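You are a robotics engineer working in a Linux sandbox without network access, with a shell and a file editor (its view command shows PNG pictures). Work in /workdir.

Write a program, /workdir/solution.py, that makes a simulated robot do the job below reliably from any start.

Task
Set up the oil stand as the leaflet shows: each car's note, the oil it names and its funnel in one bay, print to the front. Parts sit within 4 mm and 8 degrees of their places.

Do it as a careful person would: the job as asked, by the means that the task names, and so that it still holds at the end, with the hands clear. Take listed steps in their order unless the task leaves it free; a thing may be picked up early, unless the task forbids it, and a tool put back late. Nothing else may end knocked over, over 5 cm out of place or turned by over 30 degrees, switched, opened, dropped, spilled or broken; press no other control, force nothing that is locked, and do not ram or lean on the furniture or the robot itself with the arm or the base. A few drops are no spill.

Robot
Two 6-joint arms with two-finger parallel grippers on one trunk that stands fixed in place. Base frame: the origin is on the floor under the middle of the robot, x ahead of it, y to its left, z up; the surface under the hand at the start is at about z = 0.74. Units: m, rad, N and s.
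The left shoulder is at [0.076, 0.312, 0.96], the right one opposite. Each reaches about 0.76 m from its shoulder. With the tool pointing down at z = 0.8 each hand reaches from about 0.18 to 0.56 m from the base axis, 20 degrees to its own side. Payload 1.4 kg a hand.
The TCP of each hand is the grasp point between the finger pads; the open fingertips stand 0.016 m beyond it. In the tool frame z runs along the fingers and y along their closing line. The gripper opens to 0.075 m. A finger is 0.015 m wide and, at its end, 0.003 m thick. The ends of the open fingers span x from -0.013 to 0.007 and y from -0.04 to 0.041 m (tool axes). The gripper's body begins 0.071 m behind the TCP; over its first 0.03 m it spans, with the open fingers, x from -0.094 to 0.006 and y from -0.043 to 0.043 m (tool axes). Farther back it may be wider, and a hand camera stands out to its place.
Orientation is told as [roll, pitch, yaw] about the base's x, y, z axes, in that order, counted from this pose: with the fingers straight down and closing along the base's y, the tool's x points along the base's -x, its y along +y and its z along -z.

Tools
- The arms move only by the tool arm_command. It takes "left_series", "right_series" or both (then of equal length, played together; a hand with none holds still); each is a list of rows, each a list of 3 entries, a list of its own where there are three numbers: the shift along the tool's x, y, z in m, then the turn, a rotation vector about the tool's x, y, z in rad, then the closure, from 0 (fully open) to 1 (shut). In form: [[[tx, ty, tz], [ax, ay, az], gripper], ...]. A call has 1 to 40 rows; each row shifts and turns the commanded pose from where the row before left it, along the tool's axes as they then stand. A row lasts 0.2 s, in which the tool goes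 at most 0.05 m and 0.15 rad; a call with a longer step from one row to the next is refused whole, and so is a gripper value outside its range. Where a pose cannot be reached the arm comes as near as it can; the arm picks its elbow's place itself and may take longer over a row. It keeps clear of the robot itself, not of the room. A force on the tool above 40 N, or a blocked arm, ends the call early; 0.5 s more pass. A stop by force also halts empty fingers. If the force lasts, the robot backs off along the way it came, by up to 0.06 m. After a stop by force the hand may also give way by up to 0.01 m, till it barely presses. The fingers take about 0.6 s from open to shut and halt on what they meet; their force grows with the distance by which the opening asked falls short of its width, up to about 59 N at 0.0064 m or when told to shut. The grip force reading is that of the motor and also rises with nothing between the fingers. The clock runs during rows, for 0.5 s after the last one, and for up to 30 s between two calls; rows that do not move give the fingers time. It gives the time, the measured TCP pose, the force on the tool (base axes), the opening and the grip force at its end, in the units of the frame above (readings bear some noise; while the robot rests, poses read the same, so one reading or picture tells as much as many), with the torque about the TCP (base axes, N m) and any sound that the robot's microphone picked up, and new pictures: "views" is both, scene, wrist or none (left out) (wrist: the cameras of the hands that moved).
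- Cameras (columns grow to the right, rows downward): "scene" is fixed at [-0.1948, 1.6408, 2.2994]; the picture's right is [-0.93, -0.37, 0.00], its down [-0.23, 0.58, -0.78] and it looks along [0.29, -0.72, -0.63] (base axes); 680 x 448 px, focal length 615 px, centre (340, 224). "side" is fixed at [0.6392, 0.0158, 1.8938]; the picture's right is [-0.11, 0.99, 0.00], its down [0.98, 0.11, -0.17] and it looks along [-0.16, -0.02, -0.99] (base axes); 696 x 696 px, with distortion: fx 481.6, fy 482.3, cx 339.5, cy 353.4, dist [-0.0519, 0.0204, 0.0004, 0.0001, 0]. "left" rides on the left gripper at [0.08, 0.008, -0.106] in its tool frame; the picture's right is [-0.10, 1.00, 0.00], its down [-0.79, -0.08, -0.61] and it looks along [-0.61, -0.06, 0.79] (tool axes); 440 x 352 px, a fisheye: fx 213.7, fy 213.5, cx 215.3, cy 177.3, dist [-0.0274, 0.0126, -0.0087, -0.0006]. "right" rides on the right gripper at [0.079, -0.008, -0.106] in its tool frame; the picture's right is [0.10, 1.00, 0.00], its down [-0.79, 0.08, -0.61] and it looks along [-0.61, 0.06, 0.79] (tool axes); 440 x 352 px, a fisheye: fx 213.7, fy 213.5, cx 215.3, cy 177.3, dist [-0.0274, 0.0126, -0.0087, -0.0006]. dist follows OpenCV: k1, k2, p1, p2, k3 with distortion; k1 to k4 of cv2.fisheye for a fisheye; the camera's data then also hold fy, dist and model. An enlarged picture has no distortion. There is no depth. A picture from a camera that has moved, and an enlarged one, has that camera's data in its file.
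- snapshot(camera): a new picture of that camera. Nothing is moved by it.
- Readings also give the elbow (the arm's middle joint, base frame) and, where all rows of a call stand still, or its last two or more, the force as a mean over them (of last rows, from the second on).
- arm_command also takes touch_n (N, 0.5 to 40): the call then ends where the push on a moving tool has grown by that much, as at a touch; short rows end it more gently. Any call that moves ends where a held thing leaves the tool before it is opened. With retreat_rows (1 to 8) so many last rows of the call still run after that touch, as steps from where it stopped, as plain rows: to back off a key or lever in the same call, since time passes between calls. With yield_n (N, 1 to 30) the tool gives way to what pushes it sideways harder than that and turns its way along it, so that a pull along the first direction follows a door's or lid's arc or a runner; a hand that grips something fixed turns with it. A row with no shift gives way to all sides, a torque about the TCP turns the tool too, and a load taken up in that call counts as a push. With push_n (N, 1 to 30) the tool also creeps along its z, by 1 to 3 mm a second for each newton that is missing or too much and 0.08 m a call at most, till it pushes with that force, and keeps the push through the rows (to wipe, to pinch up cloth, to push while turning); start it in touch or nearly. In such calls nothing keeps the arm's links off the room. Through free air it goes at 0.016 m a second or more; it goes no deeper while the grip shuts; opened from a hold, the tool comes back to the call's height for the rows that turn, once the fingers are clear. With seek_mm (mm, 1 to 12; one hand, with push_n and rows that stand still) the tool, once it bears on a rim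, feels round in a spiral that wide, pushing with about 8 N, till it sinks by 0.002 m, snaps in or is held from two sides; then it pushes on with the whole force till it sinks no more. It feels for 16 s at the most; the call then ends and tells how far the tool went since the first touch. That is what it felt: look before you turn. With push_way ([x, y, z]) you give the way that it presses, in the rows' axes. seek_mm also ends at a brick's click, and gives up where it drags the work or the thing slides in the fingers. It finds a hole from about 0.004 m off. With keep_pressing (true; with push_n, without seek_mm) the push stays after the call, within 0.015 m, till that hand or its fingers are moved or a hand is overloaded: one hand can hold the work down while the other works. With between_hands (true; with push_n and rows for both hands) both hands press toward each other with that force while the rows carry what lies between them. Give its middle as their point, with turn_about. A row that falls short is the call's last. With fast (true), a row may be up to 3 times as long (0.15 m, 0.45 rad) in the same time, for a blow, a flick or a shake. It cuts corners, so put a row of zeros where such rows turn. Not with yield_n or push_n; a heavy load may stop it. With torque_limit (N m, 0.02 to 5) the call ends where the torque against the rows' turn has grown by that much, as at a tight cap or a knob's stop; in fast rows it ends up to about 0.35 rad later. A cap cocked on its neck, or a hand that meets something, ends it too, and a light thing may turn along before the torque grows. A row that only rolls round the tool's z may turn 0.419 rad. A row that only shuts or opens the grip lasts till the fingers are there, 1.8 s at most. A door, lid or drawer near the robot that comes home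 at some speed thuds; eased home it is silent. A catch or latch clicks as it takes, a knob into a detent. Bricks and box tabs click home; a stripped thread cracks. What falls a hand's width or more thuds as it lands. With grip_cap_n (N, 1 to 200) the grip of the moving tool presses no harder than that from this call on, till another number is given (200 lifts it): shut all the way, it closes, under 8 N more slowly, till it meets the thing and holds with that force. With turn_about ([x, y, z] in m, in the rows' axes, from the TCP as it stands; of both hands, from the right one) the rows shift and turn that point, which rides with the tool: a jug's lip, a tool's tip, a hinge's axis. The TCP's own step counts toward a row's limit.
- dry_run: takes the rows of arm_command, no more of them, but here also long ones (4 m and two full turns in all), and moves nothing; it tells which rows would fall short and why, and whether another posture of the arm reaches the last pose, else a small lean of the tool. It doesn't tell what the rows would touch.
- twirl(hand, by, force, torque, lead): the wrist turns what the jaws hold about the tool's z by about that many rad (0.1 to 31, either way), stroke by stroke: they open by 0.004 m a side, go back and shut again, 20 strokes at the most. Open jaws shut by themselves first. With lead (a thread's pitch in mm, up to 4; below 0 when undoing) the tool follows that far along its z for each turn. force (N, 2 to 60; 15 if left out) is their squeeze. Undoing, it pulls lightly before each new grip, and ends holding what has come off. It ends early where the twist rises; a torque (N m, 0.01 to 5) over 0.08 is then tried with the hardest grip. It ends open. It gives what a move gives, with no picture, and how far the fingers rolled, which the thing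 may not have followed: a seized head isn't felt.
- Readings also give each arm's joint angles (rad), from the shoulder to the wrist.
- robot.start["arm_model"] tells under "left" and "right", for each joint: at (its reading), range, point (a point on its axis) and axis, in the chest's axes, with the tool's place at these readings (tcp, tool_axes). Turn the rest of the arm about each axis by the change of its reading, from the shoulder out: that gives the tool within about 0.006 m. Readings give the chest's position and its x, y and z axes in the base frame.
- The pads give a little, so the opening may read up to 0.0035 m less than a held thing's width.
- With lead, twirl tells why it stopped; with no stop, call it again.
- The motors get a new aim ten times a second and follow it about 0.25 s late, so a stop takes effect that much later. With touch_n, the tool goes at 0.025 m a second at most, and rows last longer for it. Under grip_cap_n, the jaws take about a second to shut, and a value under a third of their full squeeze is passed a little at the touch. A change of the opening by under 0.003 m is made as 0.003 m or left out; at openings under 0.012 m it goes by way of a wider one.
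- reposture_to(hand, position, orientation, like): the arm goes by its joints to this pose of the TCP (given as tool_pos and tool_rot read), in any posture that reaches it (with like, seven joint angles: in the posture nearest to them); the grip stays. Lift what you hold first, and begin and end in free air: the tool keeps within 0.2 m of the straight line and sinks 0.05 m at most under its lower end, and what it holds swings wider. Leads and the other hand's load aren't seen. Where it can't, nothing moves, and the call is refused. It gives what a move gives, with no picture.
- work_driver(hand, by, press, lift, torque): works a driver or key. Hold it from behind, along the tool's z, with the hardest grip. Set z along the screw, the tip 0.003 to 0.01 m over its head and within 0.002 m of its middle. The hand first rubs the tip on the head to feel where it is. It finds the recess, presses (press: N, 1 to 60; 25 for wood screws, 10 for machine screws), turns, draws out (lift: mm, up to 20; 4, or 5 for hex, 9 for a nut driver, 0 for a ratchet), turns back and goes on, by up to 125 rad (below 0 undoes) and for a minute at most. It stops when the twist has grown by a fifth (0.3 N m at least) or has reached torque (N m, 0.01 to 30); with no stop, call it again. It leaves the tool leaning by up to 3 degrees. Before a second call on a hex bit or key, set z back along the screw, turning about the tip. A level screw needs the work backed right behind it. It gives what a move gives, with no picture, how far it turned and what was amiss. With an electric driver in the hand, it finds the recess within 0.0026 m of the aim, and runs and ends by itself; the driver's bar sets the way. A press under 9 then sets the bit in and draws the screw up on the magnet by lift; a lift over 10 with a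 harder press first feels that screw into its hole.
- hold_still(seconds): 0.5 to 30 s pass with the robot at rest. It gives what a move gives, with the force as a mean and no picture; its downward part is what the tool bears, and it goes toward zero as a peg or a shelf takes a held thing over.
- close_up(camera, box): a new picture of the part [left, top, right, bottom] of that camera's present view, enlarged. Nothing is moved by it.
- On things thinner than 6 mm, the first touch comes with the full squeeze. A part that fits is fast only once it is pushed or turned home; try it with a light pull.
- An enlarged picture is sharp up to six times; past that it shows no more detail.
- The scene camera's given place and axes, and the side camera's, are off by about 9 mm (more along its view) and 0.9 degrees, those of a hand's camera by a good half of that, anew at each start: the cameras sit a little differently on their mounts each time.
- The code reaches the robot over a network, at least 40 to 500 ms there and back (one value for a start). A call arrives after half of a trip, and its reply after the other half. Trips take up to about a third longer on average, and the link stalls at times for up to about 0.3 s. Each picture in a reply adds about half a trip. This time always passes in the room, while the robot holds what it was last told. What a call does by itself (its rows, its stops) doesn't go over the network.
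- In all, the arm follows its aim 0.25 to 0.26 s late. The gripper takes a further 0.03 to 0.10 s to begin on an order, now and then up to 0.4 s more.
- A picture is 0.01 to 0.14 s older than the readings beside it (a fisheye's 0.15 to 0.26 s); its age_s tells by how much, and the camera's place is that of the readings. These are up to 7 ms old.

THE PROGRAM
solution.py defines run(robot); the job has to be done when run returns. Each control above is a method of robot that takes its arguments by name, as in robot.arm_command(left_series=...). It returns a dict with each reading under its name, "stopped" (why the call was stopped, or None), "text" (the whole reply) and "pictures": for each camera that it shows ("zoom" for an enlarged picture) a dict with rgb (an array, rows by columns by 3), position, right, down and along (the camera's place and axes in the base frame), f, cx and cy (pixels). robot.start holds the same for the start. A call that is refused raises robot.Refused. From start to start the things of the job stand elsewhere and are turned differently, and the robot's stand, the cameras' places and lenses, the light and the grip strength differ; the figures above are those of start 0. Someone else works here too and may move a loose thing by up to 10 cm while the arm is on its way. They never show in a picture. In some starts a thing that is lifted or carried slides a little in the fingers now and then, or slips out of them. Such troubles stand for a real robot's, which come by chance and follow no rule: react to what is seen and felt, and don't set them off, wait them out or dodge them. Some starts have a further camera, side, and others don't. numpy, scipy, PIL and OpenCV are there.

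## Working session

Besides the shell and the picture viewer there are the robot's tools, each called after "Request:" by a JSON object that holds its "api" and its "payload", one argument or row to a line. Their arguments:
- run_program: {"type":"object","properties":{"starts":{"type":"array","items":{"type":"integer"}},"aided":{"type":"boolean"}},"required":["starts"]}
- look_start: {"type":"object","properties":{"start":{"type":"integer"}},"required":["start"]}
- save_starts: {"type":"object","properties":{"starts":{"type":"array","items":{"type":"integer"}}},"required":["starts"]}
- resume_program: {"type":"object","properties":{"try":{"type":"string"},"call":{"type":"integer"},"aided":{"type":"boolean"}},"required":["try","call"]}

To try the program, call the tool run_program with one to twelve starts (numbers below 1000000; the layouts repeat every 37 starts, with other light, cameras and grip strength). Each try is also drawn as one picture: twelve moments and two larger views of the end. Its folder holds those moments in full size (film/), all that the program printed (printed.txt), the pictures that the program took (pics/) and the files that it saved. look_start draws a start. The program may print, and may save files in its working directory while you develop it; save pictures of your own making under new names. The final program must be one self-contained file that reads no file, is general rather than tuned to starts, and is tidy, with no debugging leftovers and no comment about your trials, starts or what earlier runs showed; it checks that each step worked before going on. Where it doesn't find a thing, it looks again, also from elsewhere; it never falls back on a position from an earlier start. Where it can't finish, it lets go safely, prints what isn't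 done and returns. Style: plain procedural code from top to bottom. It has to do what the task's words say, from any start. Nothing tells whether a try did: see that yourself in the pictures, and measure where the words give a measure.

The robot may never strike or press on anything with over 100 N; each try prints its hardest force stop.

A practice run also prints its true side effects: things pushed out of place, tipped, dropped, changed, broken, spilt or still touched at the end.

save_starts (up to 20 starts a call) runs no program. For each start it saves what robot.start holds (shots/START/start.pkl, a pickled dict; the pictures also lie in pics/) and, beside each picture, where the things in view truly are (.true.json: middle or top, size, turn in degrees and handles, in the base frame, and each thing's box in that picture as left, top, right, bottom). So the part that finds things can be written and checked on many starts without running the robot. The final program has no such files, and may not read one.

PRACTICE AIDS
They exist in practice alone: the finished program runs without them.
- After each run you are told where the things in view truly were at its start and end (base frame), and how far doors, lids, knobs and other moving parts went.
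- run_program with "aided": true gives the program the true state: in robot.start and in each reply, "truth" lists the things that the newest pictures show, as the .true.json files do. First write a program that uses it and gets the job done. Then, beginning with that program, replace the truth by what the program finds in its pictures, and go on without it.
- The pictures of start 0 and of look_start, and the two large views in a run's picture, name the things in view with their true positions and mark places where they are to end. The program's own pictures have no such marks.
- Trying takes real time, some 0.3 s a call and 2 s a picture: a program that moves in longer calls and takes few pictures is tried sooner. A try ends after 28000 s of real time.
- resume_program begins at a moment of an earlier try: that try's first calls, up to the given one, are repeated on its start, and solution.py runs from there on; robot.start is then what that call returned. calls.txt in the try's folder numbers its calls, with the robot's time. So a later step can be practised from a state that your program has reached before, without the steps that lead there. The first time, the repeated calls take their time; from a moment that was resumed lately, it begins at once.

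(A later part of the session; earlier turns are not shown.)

Request:
{"api": "run_program", "payload": {
  "starts": [57,62,71,201,302],
  "aided": false
}}

```text
start 57: the program ran to its end; ended at 1150 s after 431 calls; force stops 0; side effects: none; picture: runs/041_start57/film.png
truly, at the start (base frame, m): drip tray middle [0.35, 0.019, 0.749], turned -92.0 degrees; funnel rail middle [0.275, -0.013, 0.746], turned -86.0 degrees; orange oil note middle [0.46, 0.215, 0.768], turned -90.0 degrees; small grey oil bottle middle [0.598, 0.179, 0.813], turned -131.0 degrees; small orange funnel middle [0.495, -0.232, 0.76], turned 33.0 degrees; blue oil note middle [0.418, 0.215, 0.768], turned -90.0 degrees; small blue oil bottle middle [0.624, -0.022, 0.813], turned 61.0 degrees; small blue funnel middle [0.58, -0.232, 0.76], turned 33.0 degrees; green oil note middle [0.502, 0.215, 0.768], turned -90.0 degrees; small green oil bottle middle [0.733, -0.33, 0.813], turned -174.0 degrees; small green funnel middle [0.4, -0.232, 0.76], turned 147.0 degrees; measuring glass middle [0.27, -0.446, 0.782], turned -90.0 degrees; measuring glass middle [0.335, -0.446, 0.782], turned -90.0 degrees; measuring glass middle [0.27, -0.378, 0.782], turned -90.0 degrees; measuring glass middle [0.335, -0.378, 0.782], turned -90.0 degrees; yellow timer middle [0.333, -0.565, 0.766], turned -90.0 degrees
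truly, at the end (base frame, m): drip tray middle [0.535, -0.001, 0.759], turned -90.0 degrees; funnel rail middle [0.535, 0.0, 0.854], turned -90.0 degrees; orange oil note middle [0.423, 0.078, 0.774], turned -90.0 degrees; small grey oil bottle middle [0.476, 0.077, 0.823], turned -91.0 degrees; small orange funnel middle [0.535, 0.073, 0.845], turned -91.0 degrees; blue oil note middle [0.423, -0.001, 0.774], turned -90.0 degrees; small blue oil bottle middle [0.475, 0.0, 0.823], turned -90.0 degrees; small blue funnel middle [0.535, -0.005, 0.845], turned -90.0 degrees; green oil note middle [0.423, -0.078, 0.774], turned -90.0 degrees; small green oil bottle middle [0.474, -0.077, 0.823], turned -89.0 degrees; small green funnel middle [0.535, -0.083, 0.844], turned -89.0 degrees; measuring glass middle [0.27, -0.446, 0.782], turned -90.0 degrees; measuring glass middle [0.27, -0.378, 0.782], turned -90.0 degrees; measuring glass middle [0.335, -0.446, 0.782], turned -90.0 degrees; measuring glass middle [0.335, -0.378, 0.782], turned -90.0 degrees; dial thermometer middle [0.337, -0.659, 0.791], turned -90.0 degrees
truly, parts that move: spray bottle trigger turns from 0 (shut) to 20 (open) degrees: -0 at the start, -0 to -0 on the way, -0 at the end
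The oil stand is set up.

start 62: the program ran to its end; ended at 1524 s after 533 calls; force stops 0; side effects: none; picture: runs/041_start62/film.png
truly, at the start (base frame, m): drip tray middle [0.31, 0.118, 0.749], turned -86.0 degrees; funnel rail middle [0.228, 0.02, 0.746], turned 97.0 degrees; orange oil note middle [0.41, 0.265, 0.768], turned -90.0 degrees; small grey oil bottle middle [0.544, 0.057, 0.813], turned -87.0 degrees; small orange funnel middle [0.445, -0.182, 0.76], turned 33.0 degrees; blue oil note middle [0.368, 0.265, 0.768], turned -90.0 degrees; small blue oil bottle middle [0.506, 0.241, 0.813], turned 47.0 degrees; small blue funnel middle [0.53, -0.182, 0.76], turned 33.0 degrees; green oil note middle [0.452, 0.265, 0.768], turned -90.0 degrees; small green oil bottle middle [0.561, -0.328, 0.813], turned 70.0 degrees; small green funnel middle [0.35, -0.182, 0.76], turned 147.0 degrees; measuring glass middle [0.285, -0.396, 0.782], turned -90.0 degrees; measuring glass middle [0.22, -0.396, 0.782], turned -90.0 degrees; green flow cup middle [0.359, -0.396, 0.771], turned -90.0 degrees; measuring glass middle [0.285, -0.328, 0.782], turned -90.0 degrees; measuring glass middle [0.22, -0.328, 0.782], turned -90.0 degrees
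truly, at the end (base frame, m): drip tray middle [0.486, 0.05, 0.759], turned -91.0 degrees; funnel rail middle [0.485, 0.05, 0.854], turned 90.0 degrees; orange oil note middle [0.373, 0.127, 0.774], turned -90.0 degrees; small grey oil bottle middle [0.426, 0.127, 0.823], turned -89.0 degrees; small orange funnel middle [0.485, 0.123, 0.845], turned -91.0 degrees; blue oil note middle [0.373, 0.051, 0.774], turned -90.0 degrees; small blue oil bottle middle [0.426, 0.049, 0.823], turned -89.0 degrees; small blue funnel middle [0.485, 0.046, 0.845], turned -89.0 degrees; green oil note middle [0.373, -0.028, 0.774], turned -90.0 degrees; small green oil bottle middle [0.424, -0.029, 0.823], turned -89.0 degrees; small green funnel middle [0.485, -0.033, 0.845], turned -89.0 degrees; measuring glass middle [0.22, -0.396, 0.782], turned -90.0 degrees; dial thermometer middle [0.287, -0.609, 0.791], turned -90.0 degrees; measuring glass middle [0.285, -0.396, 0.782], turned -90.0 degrees; yellow timer middle [0.283, -0.515, 0.766], turned -90.0 degrees; measuring glass middle [0.22, -0.328, 0.782], turned -90.0 degrees
truly, parts that move: spray bottle trigger turns from 0 (shut) to 20 (open) degrees: -0 at the start, -0 to -0 on the way, -0 at the end
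the left arm ended early: stopped in row 16 (left hand): the held thing left the tool; the commanded pose is now the measured one
The oil stand is set up.

start 71: the program ran to its end; ended at 1111 s after 430 calls; force stops 0; side effects: none; picture: runs/041_start71/film.png
truly, at the start (base frame, m): drip tray middle [0.317, 0.049, 0.749], turned -92.0 degrees; funnel rail middle [0.226, -0.117, 0.746], turned 93.0 degrees; orange oil note middle [0.41, 0.265, 0.768], turned -90.0 degrees; small grey oil bottle middle [0.554, 0.062, 0.813], turned -174.0 degrees; small orange funnel middle [0.445, -0.182, 0.76], turned 33.0 degrees; blue oil note middle [0.368, 0.265, 0.768], turned -90.0 degrees; small blue oil bottle middle [0.286, 0.229, 0.813], turned -169.0 degrees; small blue funnel middle [0.53, -0.182, 0.76], turned 33.0 degrees; green oil note middle [0.452, 0.265, 0.768], turned -90.0 degrees; small green oil bottle middle [0.686, -0.219, 0.813], turned -79.0 degrees; small green funnel middle [0.35, -0.182, 0.76], turned 147.0 degrees; measuring glass middle [0.285, -0.328, 0.782], turned -90.0 degrees; measuring glass middle [0.22, -0.328, 0.782], turned -90.0 degrees; orange flow cup middle [0.359, -0.328, 0.771], turned -90.0 degrees; red flow cup middle [0.427, -0.328, 0.771], turned -90.0 degrees; measuring glass middle [0.285, -0.396, 0.782], turned -90.0 degrees
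truly, at the end (base frame, m): drip tray middle [0.486, 0.049, 0.759], turned -90.0 degrees; funnel rail middle [0.485, 0.05, 0.854], turned 90.0 degrees; orange oil note middle [0.373, 0.128, 0.774], turned -90.0 degrees; small grey oil bottle middle [0.424, 0.128, 0.823], turned -90.0 degrees; small orange funnel middle [0.485, 0.123, 0.845], turned -92.0 degrees; blue oil note middle [0.373, 0.05, 0.774], turned -90.0 degrees; small blue oil bottle middle [0.425, 0.049, 0.823], turned -90.0 degrees; small blue funnel middle [0.486, 0.045, 0.845], turned -88.0 degrees; green oil note middle [0.373, -0.028, 0.774], turned -90.0 degrees; small green oil bottle middle [0.425, -0.027, 0.823], turned -90.0 degrees; small green funnel middle [0.485, -0.033, 0.845], turned -91.0 degrees; dial thermometer middle [0.287, -0.609, 0.791], turned -90.0 degrees; measuring glass middle [0.22, -0.396, 0.782], turned -90.0 degrees; measuring glass middle [0.285, -0.396, 0.782], turned -90.0 degrees; yellow timer middle [0.283, -0.515, 0.766], turned -90.0 degrees; measuring glass middle [0.22, -0.328, 0.782], turned -90.0 degrees
truly, parts that move: spray bottle trigger turns from 0 (shut) to 20 (open) degrees: -0 at the start, -0 to -0 on the way, -0 at the end
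the right arm ended early: out of reach
The oil stand is set up.

start 201: the program ran to its end; ended at 1259 s after 436 calls; force stops 0; side effects: none; picture: runs/041_start201/film.png
truly, at the start (base frame, m): drip tray middle [0.307, 0.246, 0.749], turned -87.0 degrees; funnel rail middle [0.195, 0.013, 0.746], turned -92.0 degrees; orange oil note middle [0.41, 0.315, 0.768], turned -90.0 degrees; small grey oil bottle middle [0.57, 0.287, 0.813], turned -52.0 degrees; small orange funnel middle [0.445, -0.132, 0.76], turned 33.0 degrees; blue oil note middle [0.368, 0.315, 0.768], turned -90.0 degrees; small blue oil bottle middle [0.554, 0.116, 0.813], turned -123.0 degrees; small blue funnel middle [0.53, -0.132, 0.76], turned 33.0 degrees; green oil note middle [0.452, 0.315, 0.768], turned -90.0 degrees; small green oil bottle middle [0.7, -0.209, 0.813], turned -27.0 degrees; small green funnel middle [0.35, -0.132, 0.76], turned 147.0 degrees; measuring glass middle [0.285, -0.346, 0.782], turned -90.0 degrees; dial thermometer middle [0.287, -0.559, 0.791], turned -90.0 degrees; green flow cup middle [0.359, -0.346, 0.771], turned -90.0 degrees; measuring glass middle [0.22, -0.346, 0.782], turned -90.0 degrees; yellow timer middle [0.283, -0.465, 0.766], turned -90.0 degrees
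truly, at the end (base frame, m): drip tray middle [0.486, 0.1, 0.759], turned -90.0 degrees; funnel rail middle [0.485, 0.1, 0.854], turned -90.0 degrees; orange oil note middle [0.373, 0.178, 0.774], turned -90.0 degrees; small grey oil bottle middle [0.426, 0.178, 0.823], turned -88.0 degrees; small orange funnel middle [0.485, 0.173, 0.845], turned -91.0 degrees; blue oil note middle [0.373, 0.101, 0.774], turned -90.0 degrees; small blue oil bottle middle [0.426, 0.1, 0.823], turned -90.0 degrees; small blue funnel middle [0.485, 0.095, 0.845], turned -88.0 degrees; green oil note middle [0.373, 0.022, 0.774], turned -90.0 degrees; small green oil bottle middle [0.426, 0.021, 0.823], turned -89.0 degrees; small green funnel middle [0.485, 0.017, 0.845], turned -91.0 degrees; dial thermometer middle [0.287, -0.559, 0.791], turned -90.0 degrees; measuring glass middle [0.22, -0.346, 0.782], turned -90.0 degrees; yellow timer middle [0.283, -0.465, 0.766], turned -90.0 degrees; measuring glass middle [0.285, -0.346, 0.782], turned -90.0 degrees; cup bridge middle [0.213, -0.55, 0.745], turned -90.0 degrees
truly, parts that move: spray bottle trigger turns from 0 (shut) to 20 (open) degrees: -0 at the start, -0 to -0 on the way, -0 at the end
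the left arm ended early: stopped in row 5 (left hand): the held thing left the tool; the commanded pose is now the measured one
The oil stand is set up.

start 302: the program ran to its end; ended at 1034 s after 368 calls; force stops 0; side effects: none; picture: runs/041_start302/film.png
truly, at the start (base frame, m): drip tray middle [0.41, 0.113, 0.749], turned -89.0 degrees; funnel rail middle [0.32, 0.067, 0.746], turned -87.0 degrees; orange oil note middle [0.51, 0.265, 0.768], turned -90.0 degrees; small grey oil bottle middle [0.668, 0.08, 0.813], turned -47.0 degrees; small orange funnel middle [0.545, -0.182, 0.76], turned 33.0 degrees; blue oil note middle [0.468, 0.265, 0.768], turned -90.0 degrees; small blue oil bottle middle [0.658, 0.255, 0.813], turned 36.0 degrees; small blue funnel middle [0.63, -0.182, 0.76], turned 33.0 degrees; green oil note middle [0.552, 0.265, 0.768], turned -90.0 degrees; small green oil bottle middle [0.74, -0.279, 0.813], turned -49.0 degrees; small green funnel middle [0.45, -0.182, 0.76], turned 147.0 degrees; measuring glass middle [0.32, -0.396, 0.782], turned -90.0 degrees; measuring glass middle [0.385, -0.396, 0.782], turned -90.0 degrees; measuring glass middle [0.32, -0.328, 0.782], turned -90.0 degrees; measuring glass middle [0.385, -0.328, 0.782], turned -90.0 degrees; yellow timer middle [0.383, -0.515, 0.766], turned -90.0 degrees
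truly, at the end (base frame, m): drip tray middle [0.585, 0.049, 0.759], turned -90.0 degrees; funnel rail middle [0.585, 0.05, 0.854], turned -90.0 degrees; orange oil note middle [0.51, 0.265, 0.768], turned -90.0 degrees; small grey oil bottle middle [0.525, 0.129, 0.823], turned -89.0 degrees; small orange funnel middle [0.585, 0.123, 0.845], turned -91.0 degrees; blue oil note middle [0.468, 0.265, 0.768], turned -90.0 degrees; small blue oil bottle middle [0.525, 0.049, 0.823], turned -90.0 degrees; small blue funnel middle [0.586, 0.045, 0.845], turned -87.0 degrees; green oil note middle [0.552, 0.265, 0.768], turned -90.0 degrees; small green oil bottle middle [0.6, -0.368, 0.761], turned 10.0 degrees; small green funnel middle [0.585, -0.033, 0.845], turned -89.0 degrees; measuring glass middle [0.32, -0.396, 0.782], turned -90.0 degrees; measuring glass middle [0.32, -0.328, 0.782], turned -90.0 degrees; dial thermometer middle [0.387, -0.609, 0.791], turned -90.0 degrees; measuring glass middle [0.385, -0.396, 0.782], turned -90.0 degrees; yellow timer middle [0.383, -0.515, 0.766], turned -90.0 degrees
the funnel rail is not where it was
the right arm ended early: stopped in row 13 (right hand): the held thing left the tool; the commanded pose is now the measured one
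the green bottle could not be set
the green bottle could not be set
the green bottle could not be set
Not done: green bottle, orange note, blue note, green note
```

```bash
cd /workdir && ls runs/041_start302 runs/041_start302/film && tail -75 runs/041_start302/calls.txt | cut -c1-260; ls runs/041_start302/pics | tail -30
```

```text
runs/041_start302:
calls.txt
film
film.png
pics
printed.txt
solution.py

runs/041_start302/film:
00_0s.png
01_34s.png
02_77s.png
03_140s.png
04_188s.png
05_242s.png
06_340s.png
07_430s.png
08_531s.png
09_668s.png
10_922s.png
11_1034s.png
294 792.9 s arm_command
295 794.5 s arm_command
296 796.3 s arm_command
297 806.1 s arm_command
298 806.9 s arm_command
299 809.4 s arm_command
300 810.2 s arm_command
301 812.5 s arm_command
302 814.4 s arm_command
303 815.8 s arm_command
304 816.6 s arm_command
305 818.5 s arm_command
306 819.3 s arm_command
307 821.3 s arm_command
308 822.2 s arm_command
309 825.3 s arm_command
310 829.8 s arm_command
311 830.6 s arm_command
312 832.8 s arm_command
313 834.0 s arm_command
314 835.6 s arm_command
315 837.2 s arm_command
316 841.6 s arm_command
317 842.5 s arm_command
318 844.9 s arm_command
319 845.8 s arm_command
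320 848.6 s arm_command
321 850.5 s arm_command
322 852.1 s arm_command
323 853.3 s arm_command
324 854.1 s arm_command
325 856.1 s arm_command
326 857.1 s arm_command
327 859.0 s arm_command
328 859.8 s arm_command
329 866.3 s arm_command
330 868.3 s arm_command
331 873.6 s arm_command
332 874.4 s arm_command
333 877.4 s arm_command
334 879.4 s arm_command
335 881.0 s arm_command
336 883.0 s arm_command
337 886.7 s arm_command
338 887.5 s arm_command
339 888.6 s arm_command
340 889.6 s arm_command
341 891.4 s arm_command
342 892.2 s arm_command
343 897.0 s arm_command
344 897.9 s arm_command
345 908.6 s arm_command
346 909.5 s arm_command
347 921.6 s arm_command
348 922.5 s arm_command
349 939.0 s arm_command
350 939.8 s arm_command
351 954.8 s arm_command
352 955.6 s arm_command
353 978.8 s arm_command
354 979.6 s arm_command
355 983.7 s arm_command
356 984.5 s arm_command
357 990.1 s arm_command
358 991.0 s arm_command
359 998.2 s arm_command
360 999.0 s arm_command
361 1007.4 s arm_command
362 1008.2 s arm_command
363 1014.5 s arm_command
364 1015.4 s arm_command
365 1024.6 s arm_command
366 1027.0 s arm_command
367 1027.8 s arm_command
368 1033.7 s arm_command
372_left.json
372_left.png
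377_right.json
377_right.png
387_right.json
387_right.png
389_right.json
389_right.png
391_right.json
391_right.png
394_right.json
394_right.png
396_right.json
396_right.png
398_right.json
398_right.png
401_right.json
401_right.png
403_right.json
403_right.png
405_right.json
405_right.png
407_right.json
407_right.png
409_right.json
409_right.png
411_right.json
411_right.png
414_right.json
414_right.png
```

View /workdir/runs/041_start302/film.png

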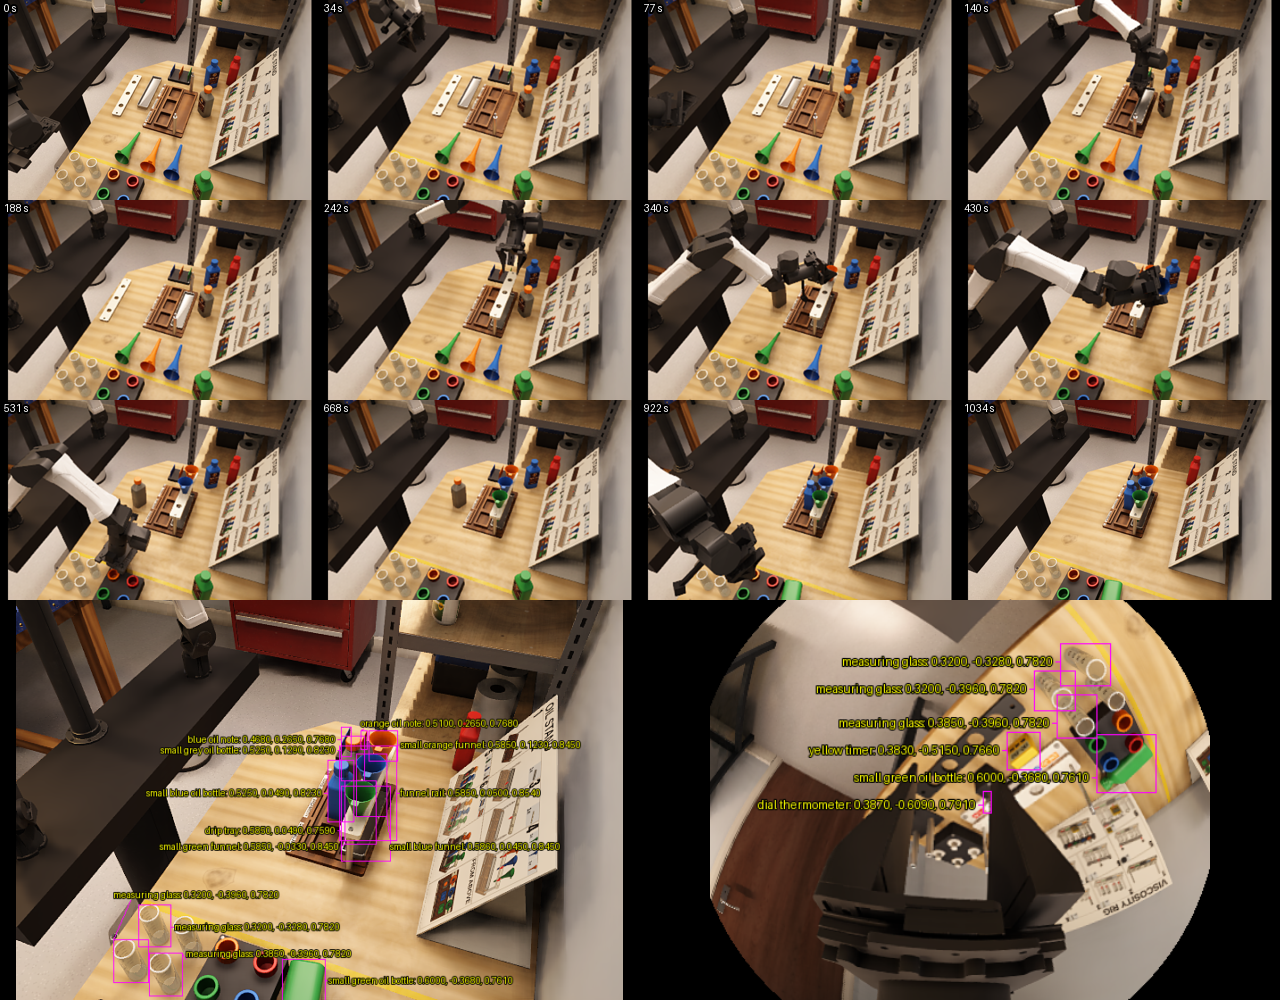

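```bash
cd /workdir && cat mont.py | head -30; cat res; cat rng; cat pr; cat mk; cat d_base.py d_a.py; cat t15.py; ls runs/041_start302/pics/*.png | tail -24
```

```text
import sys
from PIL import Image,ImageDraw
def mont(files,out,cols=3,size=None):
    ims=[Image.open(f).convert('RGB') for f in files]
    if size: ims=[i.resize((size,int(size*i.size[1]/i.size[0])),Image.LANCZOS) for i in ims]
    w=max(i.size[0] for i in ims);h=max(i.size[1] for i in ims)
    o=Image.new('RGB',(w*min(cols,len(ims)),h*((len(ims)+cols-1)//cols)))
    for k,i in enumerate(ims):
        ImageDraw.Draw(i).text((3,3),files[k].split('/')[-1][:-4],fill=(255,0,255),font_size=14); o.paste(i,(w*(k%cols),h*(k//cols)))
    o.save(out)
if __name__=='__main__':
    mont(sys.argv[3:],'/workdir/v/m.png',int(sys.argv[1]),int(sys.argv[2]) or None)
#!/bin/bash
echo "RESUME=('$1',$2)" > /workdir/d_rr.py; /workdir/mk sol d_base.py d_rr.py ${3:-d_r.py}
#!/bin/bash
# rng run from to
/workdir/pr $1 | awk -v a=$2 -v b=$3 '{n=$1; if($1=="PLAN"||$1=="STOP"||$1=="SETBACK")n=$3; if($1=="MOVED")n=$2; if(n+0>=a&&n+0<=b)print}' | cut -c1-${4:-190}
#!/bin/bash
# pr run [grep pattern]
grep -v "^ *File\|^    \|Traceback\|^\.$\|^$\|^====" /workdir/runs/$1/printed.txt | grep -E "${2:-.}" | grep -v measuring | sed 's/  */ /g; s/\[ /[/g; s/ \]/]/g; s/\. / /g' | cut -c1-200
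#!/bin/bash
cd /workdir
parts=$(ls -U p_geom.py p_shapes.py p_vision.py p_calib.py p_plan.py p_move.py p_find.py p_grasp.py p_job.py 2>/dev/null)
if [ "$1" = sol ]; then shift; cat $parts "$@" > solution.py; python -m py_compile solution.py
else t=$1; shift; cat $parts t_dev.py $t > t_run_$$.py; OMP_NUM_THREADS=1 OPENBLAS_NUM_THREADS=1 python t_run_$$.py "$@"; rm t_run_$$.py; fi

import pickle,time,sys,traceback,copy
np.set_printoptions(precision=1,suppress=True,linewidth=190)
DBG=SimpleNamespace(calls=0,truth={},S=None,job=None,log=[],clock=0,reply=None,busy=None)
def _sb(s,m): Exception.__init__(s,m); s.args=('SETBACK call %d '%DBG.calls+m,)
Setback.__init__=_sb
def mmdeg(T):
    d=unstep(T); return np.concatenate([d[...,:3]*1e3,np.degrees(d[...,3:])],-1)
class Spy:
    def __init__(s,r): s.r=r; s.start=r.start; s.Refused=r.Refused; s.take(r.start)
    def take(s,rep):
        for t in rep.get('truth',None) or []:
            o=DBG.truth.get(t['name'])
            if o and DBG.S is not None and 'centre' in t and t['name'] not in (DBG.busy,'measuring glass'):
                d=np.linalg.norm(vec(*t['centre'])-o['centre']); a=abs((t.get('yaw',0)-o.get('yaw',0)+180)%360-180)
                if d>0.004 or a>3: print('MOVED',DBG.calls,t['name'],(vec(*o['centre'])-DBG.S)*1e3,o.get('yaw'),'at',o['at'],'->',(vec(*t['centre'])-DBG.S)*1e3,t.get('yaw'),t.get('tilt'))
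            DBG.truth[t['name']]=dict(t,at=DBG.calls)
        if DBG.S is None and 'orange oil note' in DBG.truth:
            n=DBG.truth['orange oil note']['centre']; DBG.S=vec(n[0]+0.0255,n[1]-0.215,0.74)
        DBG.clock=rep.get('clock',DBG.clock); DBG.reply=rep
    def __getattr__(s,k):
        def f(**kw):
            rep=getattr(s.r,k)(**kw); DBG.calls+=1; s.take(rep)
            if rep.get('stopped'): print('   STOP call',DBG.calls,rep['stopped'])
            return rep
        return f
def true_name(thing):
    w=thing.name.split()
    return {'note':w[0]+' oil note','bottle':'small %s oil bottle'%w[0],'funnel':'small '+thing.name}.get(thing.kind,thing.name)
def true_of(thing):
    t=DBG.truth.get(true_name(thing))
    if t is None or DBG.S is None: return ''
    return 'true %s yaw %.0f tilt %s%s'%((vec(*t['centre'])-DBG.S)*1e3,t['yaw'],t.get('tilt',0),'' if t['at']>=DBG.calls-1 else ' OLD')
def centre_of(thing,T):
    p=thing.form['skin']; return apply(T,((p.min(0)+p.max(0))/2)[None])[0]*1e3
def note(tag,thing,found=None,arm=None,tool=None):
    out='%3d %5.0f %-9s %-13s'%(DBG.calls,DBG.clock,tag,thing.name)
    if found is not None:
        out+=' m %.2f/%.2f/%d at %s r %s'%(found.match,found.met,found.count,centre_of(thing,found.T),mmdeg(found.T)[3:])
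        if arm is not None: out+=' d %s stand %.2f'%(mmdeg(inv(arm.pic.tool)@found.T@inv(thing.in_hand)),arm.pic.met)
        out+=' '+true_of(thing)
    if tool is not None:
        T=tool_at(arm,arm.q); out+=' miss %s %s w %.1f F %s g %.0f'%((T-tool)[:3,3]*1e3,mmdeg(T@inv(tool))[3:],arm.width*1e3,vec(*DBG.reply[arm.hand+'_contact_force']),DBG.reply[arm.hand+'_grasp_force'])
    print(out)
    if tag=='gripped': DBG.busy=true_name(thing)
    if tag=='find': DBG.busy=None
    if found is not None:
        pic=max((a.pic for a in DBG.job.arms.values()),key=lambda p:p.n)
        DBG.log.append((tag,thing.name,found.T,thing.T,pic,{k:t.T for k,t in DBG.job.things.items()},true_of(thing)))
_look=look
def look(job,arm):
    p=_look(job,arm); p.n=DBG.calls; return p
def save(job,name):
    pickle.dump({k:v for k,v in vars(job).items() if k!='robot'}|dict(calls=DBG.calls,S=DBG.S),open(name,'wb'))
def show(m):
    G=m.grasp; t=m.thing
    k='twist' if m.hold is TWISTING else 'drag' if m.hold is DRAGGING else 'stop' if not in_stand(t,m.target) else 'set'
    print('PLAN call %d %s %s w%.0f cost %.1f'%(DBG.calls,t.name,k,m.hold.width*1e3,m.cost),m.arm.hand,'yaw %.0f lean %.0f y %.0f'%(np.degrees(np.arctan2(-G[0,1],G[1,1])),np.degrees(np.arcsin(-G[2,0])),apply(G,vec(0,0,.016)[None])[0,1]*1e3),'to',mmdeg(m.target))
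    DBG.states[DBG.calls]=pickle.dumps(slim(DBG.job))
DBG.states={}
def slim(job):
    d={k:v for k,v in vars(job).items() if k not in('robot','pics','move')}
    d['things']={k:SimpleNamespace(**{**vars(t),'form':None,'setbacks':[]}) for k,t in job.things.items()}
    return d|dict(calls=DBG.calls,S=DBG.S)
def restore(job,path,call):
    d=pickle.loads(pickle.load(open(path,'rb'))[call]); DBG.S=d.pop('S'); DBG.calls=d.pop('calls')
    for k,t in d['things'].items(): t.form=job.things[k].form; t.rests=job.things[k].rests; t.bay=job.things[k].bay; t.fallen=getattr(t,"fallen",False); t.done=getattr(t,"done",False)
    vars(job).update(d)
_send=send
DBG.moves=[]
def send(job,arm,poses,**o):
    q0=aimed_joints(arm)
    try: return _send(job,arm,poses,**o)
    finally: DBG.moves.append((DBG.calls,arm.hand,inverse(arm.hand,np.array(poses))[0],q0,arm.q,arm.held and arm.held.name,arm.sag))
def finish(job):
    pickle.dump(DBG.log,open('log.pkl','wb')); pickle.dump(DBG.moves,open('moves.pkl','wb')); pickle.dump(DBG.states,open('states.pkl','wb')); pickle.dump(getattr(job,'pics',None),open('survey_pics.pkl','wb'))

_glide=glide
def glide(job,arm,*stops,**o):
    _glide(job,arm,*stops,**o)
    if DBG.verbose: print('      glide',DBG.calls,(tool_at(arm,arm.q)-stops[-1])[:3,3]*1e3,np.degrees(arm.sag).round(2).tolist())
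DBG.verbose=False
_run=run
_new_job=new_job
def new_job(robot):
    DBG.job=_new_job(robot); return DBG.job
def run(robot):
    try: _run(Spy(robot))
    except Exception: traceback.print_exc(file=sys.stdout)
    finish(DBG.job)
    print('CPU %.0f CLOCK %.0f CALLS %d'%(time.process_time(),DBG.clock,DBG.calls))
d=sys.argv[1]; ns=[int(x) for x in sys.argv[2:]]
ims=[]
for tag,nm,T,T0,pic,poses,tr in load(d):
    if pic.n not in ns: continue
    job=scene(poses); t=job.things[nm]
    im=draw(pic,[(t.form,T0,(255,0,255)),(t.form,T,(0,255,255))],others=scenery(job,t),scale=1.5)
    ims.append(label(im,f'{pic.n} {tag} {tr}'))
sheet(ims,3)
runs/041_start302/pics/335_left.png
runs/041_start302/pics/341_left.png
runs/041_start302/pics/343_left.png
runs/041_start302/pics/347_left.png
runs/041_start302/pics/351_left.png
runs/041_start302/pics/355_left.png
runs/041_start302/pics/361_left.png
runs/041_start302/pics/363_left.png
runs/041_start302/pics/368_left.png
runs/041_start302/pics/372_left.png
runs/041_start302/pics/377_right.png
runs/041_start302/pics/387_right.png
runs/041_start302/pics/389_right.png
runs/041_start302/pics/391_right.png
runs/041_start302/pics/394_right.png
runs/041_start302/pics/396_right.png
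runs/041_start302/pics/398_right.png
runs/041_start302/pics/401_right.png
runs/041_start302/pics/403_right.png
runs/041_start302/pics/405_right.png
runs/041_start302/pics/407_right.png
runs/041_start302/pics/409_right.png
runs/041_start302/pics/411_right.png
runs/041_start302/pics/414_right.png
```

```bash
cd /workdir && P=runs/041_start302/pics && python mont.py 4 0 $P/377_right.png $P/387_right.png $P/389_right.png $P/391_right.png $P/394_right.png $P/396_right.png $P/398_right.png $P/401_right.png $P/403_right.png $P/405_right.png $P/411_right.png $P/414_right.png; cat t_dev.py; cat d_r.py; cat d_drop.py; cat d_drop2.py
```

```text
import pickle,glob,json,time,sys
from PIL import Image
np.set_printoptions(precision=2,suppress=True,linewidth=170)
def draw(pic,items=(),scale=2,others=(),mask=False,pts=(),gamma=1):
    im=cv2.resize(pic.rgb,None,fx=scale,fy=scale,interpolation=cv2.INTER_CUBIC)
    if gamma!=1: im=((im/255.)**gamma*255).astype('u1')
    if mask:
        m=cv2.resize(pic.free,im.shape[1::-1],interpolation=cv2.INTER_NEAREST); im[m==0,2]=np.maximum(im[m==0,2],110)
    def dots(uv,col,r=13):
        for u in uv: cv2.circle(im,tuple(np.round(((u+.5)*scale-.5)*16).astype(int).tolist()),r,col,-1,cv2.LINE_AA,4)
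    for form,T,col in items: dots(seen_edges(pic,form,T,others)[1],col)
    for P,col in pts: dots(project(pic,P),col,20)
    return im
def label(im,t):
    cv2.putText(im,t,(3,14),0,0.45,(0,0,0),3);cv2.putText(im,t,(3,14),0,0.45,(255,255,0),1); return im
def sheet(ims,cols=2,out='v/a.png'):
    h=max(i.shape[0] for i in ims);w=max(i.shape[1] for i in ims); cols=min(cols,len(ims))
    o=np.zeros((h*((len(ims)+cols-1)//cols),w*cols,3),'u1')
    for k,i in enumerate(ims): o[h*(k//cols):,w*(k%cols):][:i.shape[0],:i.shape[1]]=i
    Image.fromarray(o).save('/workdir/'+out)
def mmdeg(T):
    d=unstep(T); return np.concatenate([d[...,:3]*1e3,np.degrees(d[...,3:])],-1)
def true_things(tr,S=None):
    if S is None:
        n=tr['orange oil note']['centre']; S=vec(n[0]+0.0255,n[1]-0.215,0.74)
    out={}
    for name,t in tr.items():
        c=vec(*t['centre'])-S; w=name.split()
        if name=='drip tray': k='drip tray'
        elif name=='funnel rail': k='funnel rail'
        elif w[-1]=='note': k=w[0]+' note'
        elif name.endswith('oil bottle'): k=w[1]+' bottle'
        elif w[-1]=='funnel': k=w[1]+' funnel'
        else: continue
        if w[-1]=='funnel':
            sx=0.04*(1 if t['yaw']>90 else -1)*0; ax=unit(vec(0,-0.987,0.16)); T=shift([c[0],-0.163,0.0055])@turn(X,np.pi/2-0.16)@turn(Z,np.pi+(0.3 if t['yaw']>90 else -0.3))
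        else: T=shift(c-t['size'][2]/2*Z)@turn(Z,np.radians(t['yaw']+90))
        out[k]=T
    out['note rack']=shift([-.0255,.215,0]); out['red bottle']=shift([.21,.262,0])
    return out,S
def box_pts(T,s,n=40):
    P=[]
    for ax in range(3):
        for a in (-1,1):
            for b in (-1,1):
                q=np.zeros((n,3)); q[:,ax]=np.linspace(-1,1,n); q[:,(ax+1)%3]=a; q[:,(ax+2)%3]=b; P.append(s[:3]+q*s[3:6])
    return apply(T,np.vstack(P))
def surveys(): return [(d,pickle.load(open(d,'rb'))) for d in sorted(glob.glob('runs/01[12]_start*/survey.pkl'))]
def rect(p,T,us,vs,ax=(1,2),at=0):
    U,V=np.meshgrid(us,vs); P=np.full(U.shape+(3,),float(at)); P[...,ax[0]]=U; P[...,ax[1]]=V
    return cv2.remap(p.rgb,project(p,apply(T,P*MM)).astype('f4'),None,cv2.INTER_CUBIC)
def job_of(D):
    job=SimpleNamespace(arms=D['arms'],things=new_things(),surveyed=True); job.trunk=trunk_pose(job); return job
def ideal(s):
    import truthlib
    tt,S=true_things(truthlib.truth(s)); st=truthlib.start(s)
    job=SimpleNamespace(arms={h:new_arm(st,h) for h in SIDE},things=new_things(),surveyed=True,trunk=shift(-S))
    for a in job.arms.values(): a.model[:3]=AHEAD-S
    for k,T in tt.items(): job.things[k].T=T
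    if len(tt)<13: print('missing',set(job.things)-set(tt))
    return job,S
def gdesc(thing,G):
    return 'yaw %.0f lean %.0f y %.0f'%(np.degrees(np.arctan2(-G[0,1],G[1,1])),np.degrees(np.arcsin(-G[2,0])),apply(G,vec(0,0,.016)[None])[0,1]*1e3)
def why(job,t,T,opening,sel=None):
    K=HANDLING[t.kind]; names=['bench','rig','shelf','leaf','leaf0','leaf2','leaf20','stand','beam']+[o.name for o in job.things.values() if o.T is not None and o is not t]
    for arm in job.arms.values():
        tools=T@K.grasps; h=clear_height(t,T)
        q,sl=joints_for(arm,np.array([tools,tools@shift(-STAND_OFF*Z),shift(h*Z)@tools]))
        for k in range(len(tools)):
            if sel and not sel(K.grasps[k],k): continue
            if sl[:,k].min()<-.15: continue
            b=arm_balls(arm,q[:,k],hand_balls(opening)); g=np.array([gaps([B],b) for B in scenery(job,t)]); tip=np.r_[np.zeros(13,bool),hand_balls(opening)[:,2]>-.025]
            out=''
            for m in (tip,~tip):
                gg=np.where(m,g,1); i=np.unravel_index(gg.argmin(),gg.shape); out+=' | %.1f %s w%d %s'%(gg.min()*1e3,names[i[0]],i[1],i[2] if i[2]<13 else (hand_balls(opening)[i[2]-13]*1e3).round())
            print(arm.hand[0],gdesc(t,K.grasps[k]),'slack',sl[:,k],np.degrees(q[0,k]).round(),out)
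def all_surveys():
    out=[]
    for d,D in surveys():
        job=job_of(D); job.pics=D['pics']
        for k,T in true_things(D['truth'])[0].items(): job.things[k].T=T
        out.append((d,job))
    for d in sorted(glob.glob('runs/*/surveyed.pkl')): out.append((d,SimpleNamespace(**pickle.load(open(d,'rb')))))
    return out
def logs(p,c):
    r,g,b=np.moveaxis(np.log(c/p.bench+.05),-1,0); return np.stack([r-g,b-g,g],-1)
def scene(poses):
    job=SimpleNamespace(things=new_things(),trunk=shift(-AHEAD),searching=False)
    for k,T in poses.items(): job.things[k].T=T
    return job
def cen(t,T): p=apply(T,t.form['skin']); return ((p.min(0)+p.max(0))/2*1e3).round(1)
def load(d): return pickle.load(open(f'runs/{d}/log.pkl','rb'))
def state(d,call):
    D=pickle.loads(pickle.load(open(f'runs/{d}/states.pkl','rb'))[call]); job=SimpleNamespace(**D); f=new_things()
    for k,t in job.things.items(): t.form=f[k].form; t.rests=f[k].rests; t.bay=f[k].bay; t.fallen=getattr(t,"fallen",False); t.done=getattr(t,"done",False)
    return job
def nearest(job,arm,q,own=None):
    own=own_balls(arm) if own is None else own
    names=['bench','rig','shelf','leaf','leaf0','leaf2','leaf20','stand','beam']+[o.name for o in job.things.values() if o.T is not None and not (arm.held and o.name==arm.held.name)]
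    b=arm_balls(arm,q,own); g=np.array([gaps([B],b) for B in scenery(job,arm.held)]); i=np.unravel_index(g.argmin(),g.shape)
    return '%.1f %s %s room %.1f'%(g.min()*1e3,names[i[0]],i[1] if i[1]<13 else (own[i[1]-13]*1e3).round(),1e3*room(arm,q,scenery(job,arm.held),own).min())
def run(robot):
    job=DBG.job=SimpleNamespace(robot=Spy(robot),things=new_things(),move=None)
    restore(job,'/workdir/runs/%s/states.pkl'%RESUME[0],RESUME[1])
    try:
        insist(set_all,job,[t for t in job.things.values() if t.goal is not None])
        for a in job.arms.values(): withdraw(job,a)
    except Exception: traceback.print_exc(file=sys.stdout)
    finish(job)
    print('CPU %.0f CLOCK %.0f'%(time.process_time(),DBG.clock))

_send2=send
def send(job,arm,poses,**o):
    t=arm.held
    if t is None or not DROP.get(t.name) or len(poses)<3: return _send2(job,arm,poses,**o)
    k=DROP[t.name][0]
    if k>=len(poses):
        DROP[t.name][0]-=len(poses); return _send2(job,arm,poses,**o)
    DROP[t.name].pop(0)
    if k>0: _send2(job,arm,poses[:k])
    arm.closure=float(np.clip(1-(arm.width+0.007)/OPENING,0,1))
    _send2(job,arm,list(poses[k:k+1])+[poses[k]]*2)
    arm.closure=1.0; _send2(job,arm,[arm.aim]*3)
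    print('   STOP forced drop call',DBG.calls,t.name,'from',centre_of(t,t.T),'width %.1f'%(arm.width*1e3))
    raise Setback('the held thing left the tool')
def run(robot):
    if RESUME:
        job=DBG.job=SimpleNamespace(robot=Spy(robot),things=new_things())
        restore(job,'/workdir/runs/%s/states.pkl'%RESUME[0],RESUME[1])
    else:
        job=DBG.job=new_job(Spy(robot)); find_all(job)
    for t in job.things.values():
        if t.goal is None or t.kind not in KINDS: continue
        try: set_part(job,t); print('DONE',t.name,DBG.calls,'cpu %.0f'%time.process_time(),true_of(t))
        except Exception: traceback.print_exc(file=sys.stdout)
        finish(job)
    print('CPU %.0f CLOCK %.0f'%(time.process_time(),DBG.clock))

_send2=send
def send(job,arm,poses,**o):
    t=arm.held
    if t is None or not DROP.get(t.name) or len(poses)<3: return _send2(job,arm,poses,**o)
    k=DROP[t.name][0]
    if k>=len(poses):
        DROP[t.name][0]-=len(poses); return _send2(job,arm,poses,**o)
    DROP[t.name].pop(0)
    if k>0: _send2(job,arm,poses[:k])
    arm.closure=float(np.clip(1-(arm.width+0.007)/OPENING,0,1))
    _send2(job,arm,list(poses[k:k+1])+[poses[k]]*2)
    arm.closure=1.0; _send2(job,arm,[arm.aim]*3)
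    print('   STOP forced drop call',DBG.calls,t.name,'from',centre_of(t,t.T),'width %.1f'%(arm.width*1e3))
    raise Setback('the held thing left the tool')

_run2=run
_righted=righted
def righted(job,note,pics,T):
    T=_righted(job,note,pics,T)
    tr=DBG.truth.get(true_name(note))
    if T[2,0]>0.6 and T[2,3]<0.06 and not getattr(note,'spoilt',False) and not any(a.held for a in job.arms.values()):
        m=shift(.024*Z); note.spoilt=True; T=T@m@turn(X,np.pi)@inv(m); note.T=T; print('   STOP forced flip',DBG.calls)
    return T
def run(robot):
    rng=np.random.default_rng(int(robot.start['left_tool_pos'][0]*1e4+robot.start['right_tool_pos'][0]*1e7))
    for t in new_things().values():
        if t.goal is not None and rng.random()<ODDS[t.kind]: DROP[t.name]=[int(rng.integers(*ROWS[t.kind]))]
    print('PLAN drops',DROP)
    _run2(robot)
DROP={}
ODDS=dict(tray=.25,rail=.25,funnel=.7,bottle=.35,note=.35)
ROWS=dict(tray=(6,30),rail=(6,34),funnel=(6,60),bottle=(6,36),note=(8,24))
```

View /workdir/v/m.png

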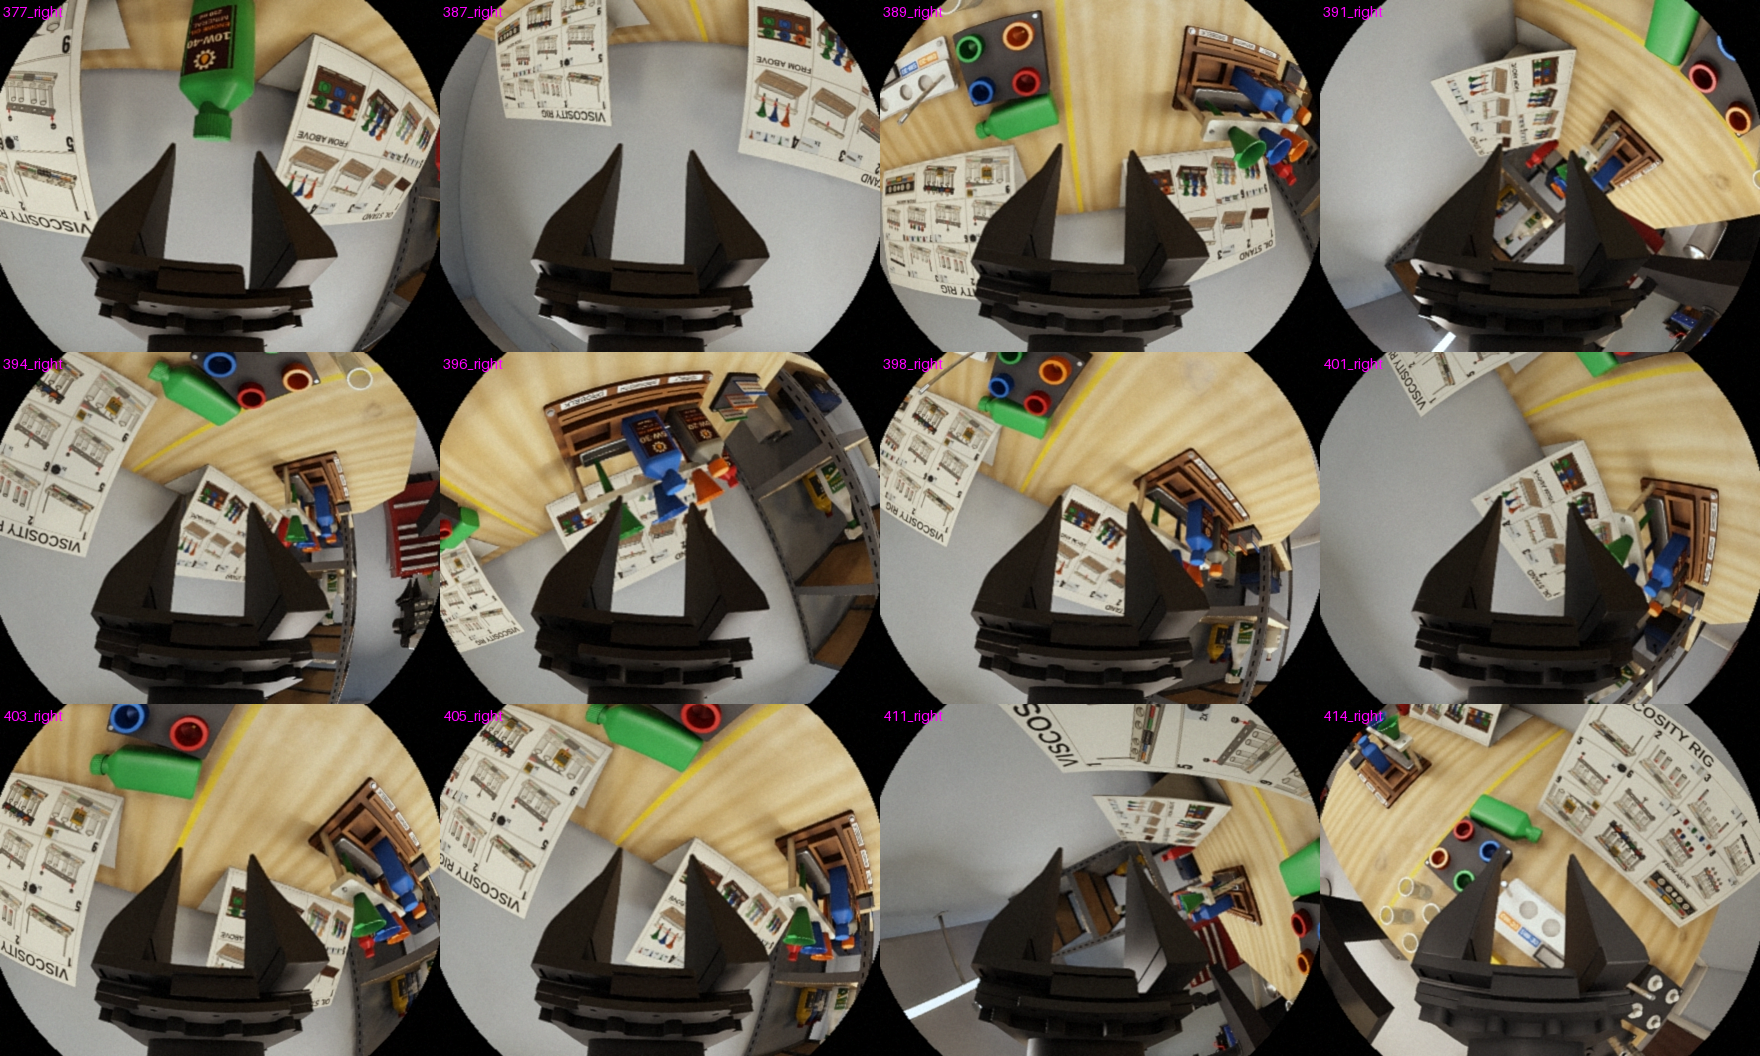

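Request:
{"api": "save_starts", "payload": {
  "starts": [302]
}}

```text
shots/302: start.pkl, pics/000_scene.true.json, pics/000_right.true.json, pics/000_left.true.json, pics/000_side.true.json
```

```bash
cd /workdir && cat truthlib.py; cat runs/041_start302/printed.txt; sed -n 330,345p runs/041_start302/calls.txt; for k in 377 387; do cat runs/041_start302/pics/${k}_right.json; echo; done; ls drop; tail -30 t28.py; tail -30 t29.py
```

```text
import json,pickle,numpy as np
def truth(s):
    th={}
    for c in ['side','scene','left','right']:
        for t in json.load(open(f'/workdir/shots/{s}/pics/000_{c}.true.json'))['things']:
            th[t['name']]=t
    return th
def start(s): return pickle.load(open(f'/workdir/shots/{s}/start.pkl','rb'))
the funnel rail is not where it was
the right arm ended early: stopped in row 13 (right hand): the held thing left the tool; the commanded pose is now the measured one
the green bottle could not be set
the green bottle could not be set
the green bottle could not be set
Not done: green bottle, orange note, blue note, green note
330 868.3 s arm_command
331 873.6 s arm_command
332 874.4 s arm_command
333 877.4 s arm_command
334 879.4 s arm_command
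335 881.0 s arm_command
336 883.0 s arm_command
337 886.7 s arm_command
338 887.5 s arm_command
339 888.6 s arm_command
340 889.6 s arm_command
341 891.4 s arm_command
342 892.2 s arm_command
343 897.0 s arm_command
344 897.9 s arm_command
345 908.6 s arm_command
{"position": [0.5656, -0.3128, 0.9047], "right": [-0.2287, 0.9669, -0.1135], "down": [-0.1246, 0.0865, 0.9884], "along": [0.9655, 0.2401, 0.1008], "f": 213.7, "cx": 215.3, "cy": 177.3, "fy": 213.5, "dist": [-0.0274, 0.0126, -0.0087, -0.0006], "model": "fisheye", "age_s": 0.163}
{"position": [0.4829, -0.1632, 1.0492], "right": [0.3414, 0.9199, -0.1932], "down": [-0.0332, 0.2173, 0.9755], "along": [0.9394, -0.3266, 0.1047], "f": 213.7, "cx": 215.3, "cy": 177.3, "fy": 213.5, "dist": [-0.0274, 0.0126, -0.0087, -0.0006], "model": "fisheye", "age_s": 0.172}
drop
import re
cases=[]
for f in sorted(glob.glob('runs/03[0-8]_*/log.pkl')):
    d=f.split('/')[1]
    try: L=load(d)
    except Exception as e: print(d,e); continue
    for tag,nm,T,T0,pic,poses,tr in L:
        if 'funnel' not in nm or 'rail' in nm or tag not in('find','pre-grasp') or 'OLD' in tr or not tr: continue
        v=[float(x) for x in re.findall(r'-?\d+\.?\d*',tr)]
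        if v[4]>8 or abs(v[2]-105)>3 or abs(T[2,3]-.033)>.006: continue
        cases.append((d,nm,T,pic,poses,v[3]+90))
print(len(cases))
pickle.dump(cases,open('tabs.pkl','wb'))
cases=pickle.load(open('tabs.pkl','rb')); things=new_things()
def lenient(pic,c):
    r,g,b=np.moveaxis(np.log(c/pic.bench+.05),-1,0); r=r+np.clip((c[...,0]-244)/8,0,1)*K
    return np.minimum.reduce([(r-g)*q[0]+(b-g)*q[1]+g*q[2]+q[3] for q in RAMPS['orange']])
def scores(funnel,pic,T,poses0,alike,len_):
    cones = [apply(T, np.vstack([hoop(*section, 4) for section in pair]) * MM) for pair in zip(FUNNEL, FUNNEL[1:])]
    poses = T @ turn(Z, np.radians(np.arange(0, 360, 1.5)))
    points, weights = apply(poses, TAB), np.where(np.abs(TAB[:, 0]) < 0.006, 1 / 15, -1 / 20)
    uv, view = project(pic, points), pic.T[:3, 3] - points.mean((0, 1))
    c=sample(pic.rgb, uv)
    tone = np.clip(lenient(pic,c) if len_ and funnel.bay=='orange' else tone_of(pic, c, funnel.form["marks"][0, 3]), 0, 1)
    size = min(0.2 * abs(view @ T[:3, 2]) / (view @ view), 1)
    if alike: pic=blot(pic,[apply(poses0[n],t.form['skin']) for n,t in things.items() if t.bay==funnel.bay and t is not funnel and poses0[n] is not None])
    score = size * (tone * sample(blot(pic, cones, 1).free, uv)) @ weights
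    return poses,sum(np.roll(score, k) for k in range(-3, 4)) / 7
for alike,len_,K in ((0,0,0),(1,0,0),(1,1,.08),(1,1,.16)):
    R={}
    for d,nm,T,pic,poses0,yaw in cases:
        if len_ and not nm.startswith('orange'): continue
        P,s=scores(things[nm],pic,T,poses0,alike,len_)
        ang=np.degrees(np.arctan2(P[:,1,0],P[:,0,0])); err=np.abs((ang-yaw+180)%360-180)
        R.setdefault(nm,[]).append((s[err<7].max(),s[err>20].max(),err[err<12][s[err<12].argmax()]))
    for nm,r in R.items():
        r=np.array(r); print(alike,len_,K,nm,len(r),'true pct',np.percentile(r[:,0],(10,25,50,75,90)),'false pct',np.percentile(r[:,1],(50,75,90,97,100)),'false>true+.15:',(r[:,1]>r[:,0]+.15).sum(),'err',np.percentile(r[r[:,0]>.2,2],(50,90)))
```

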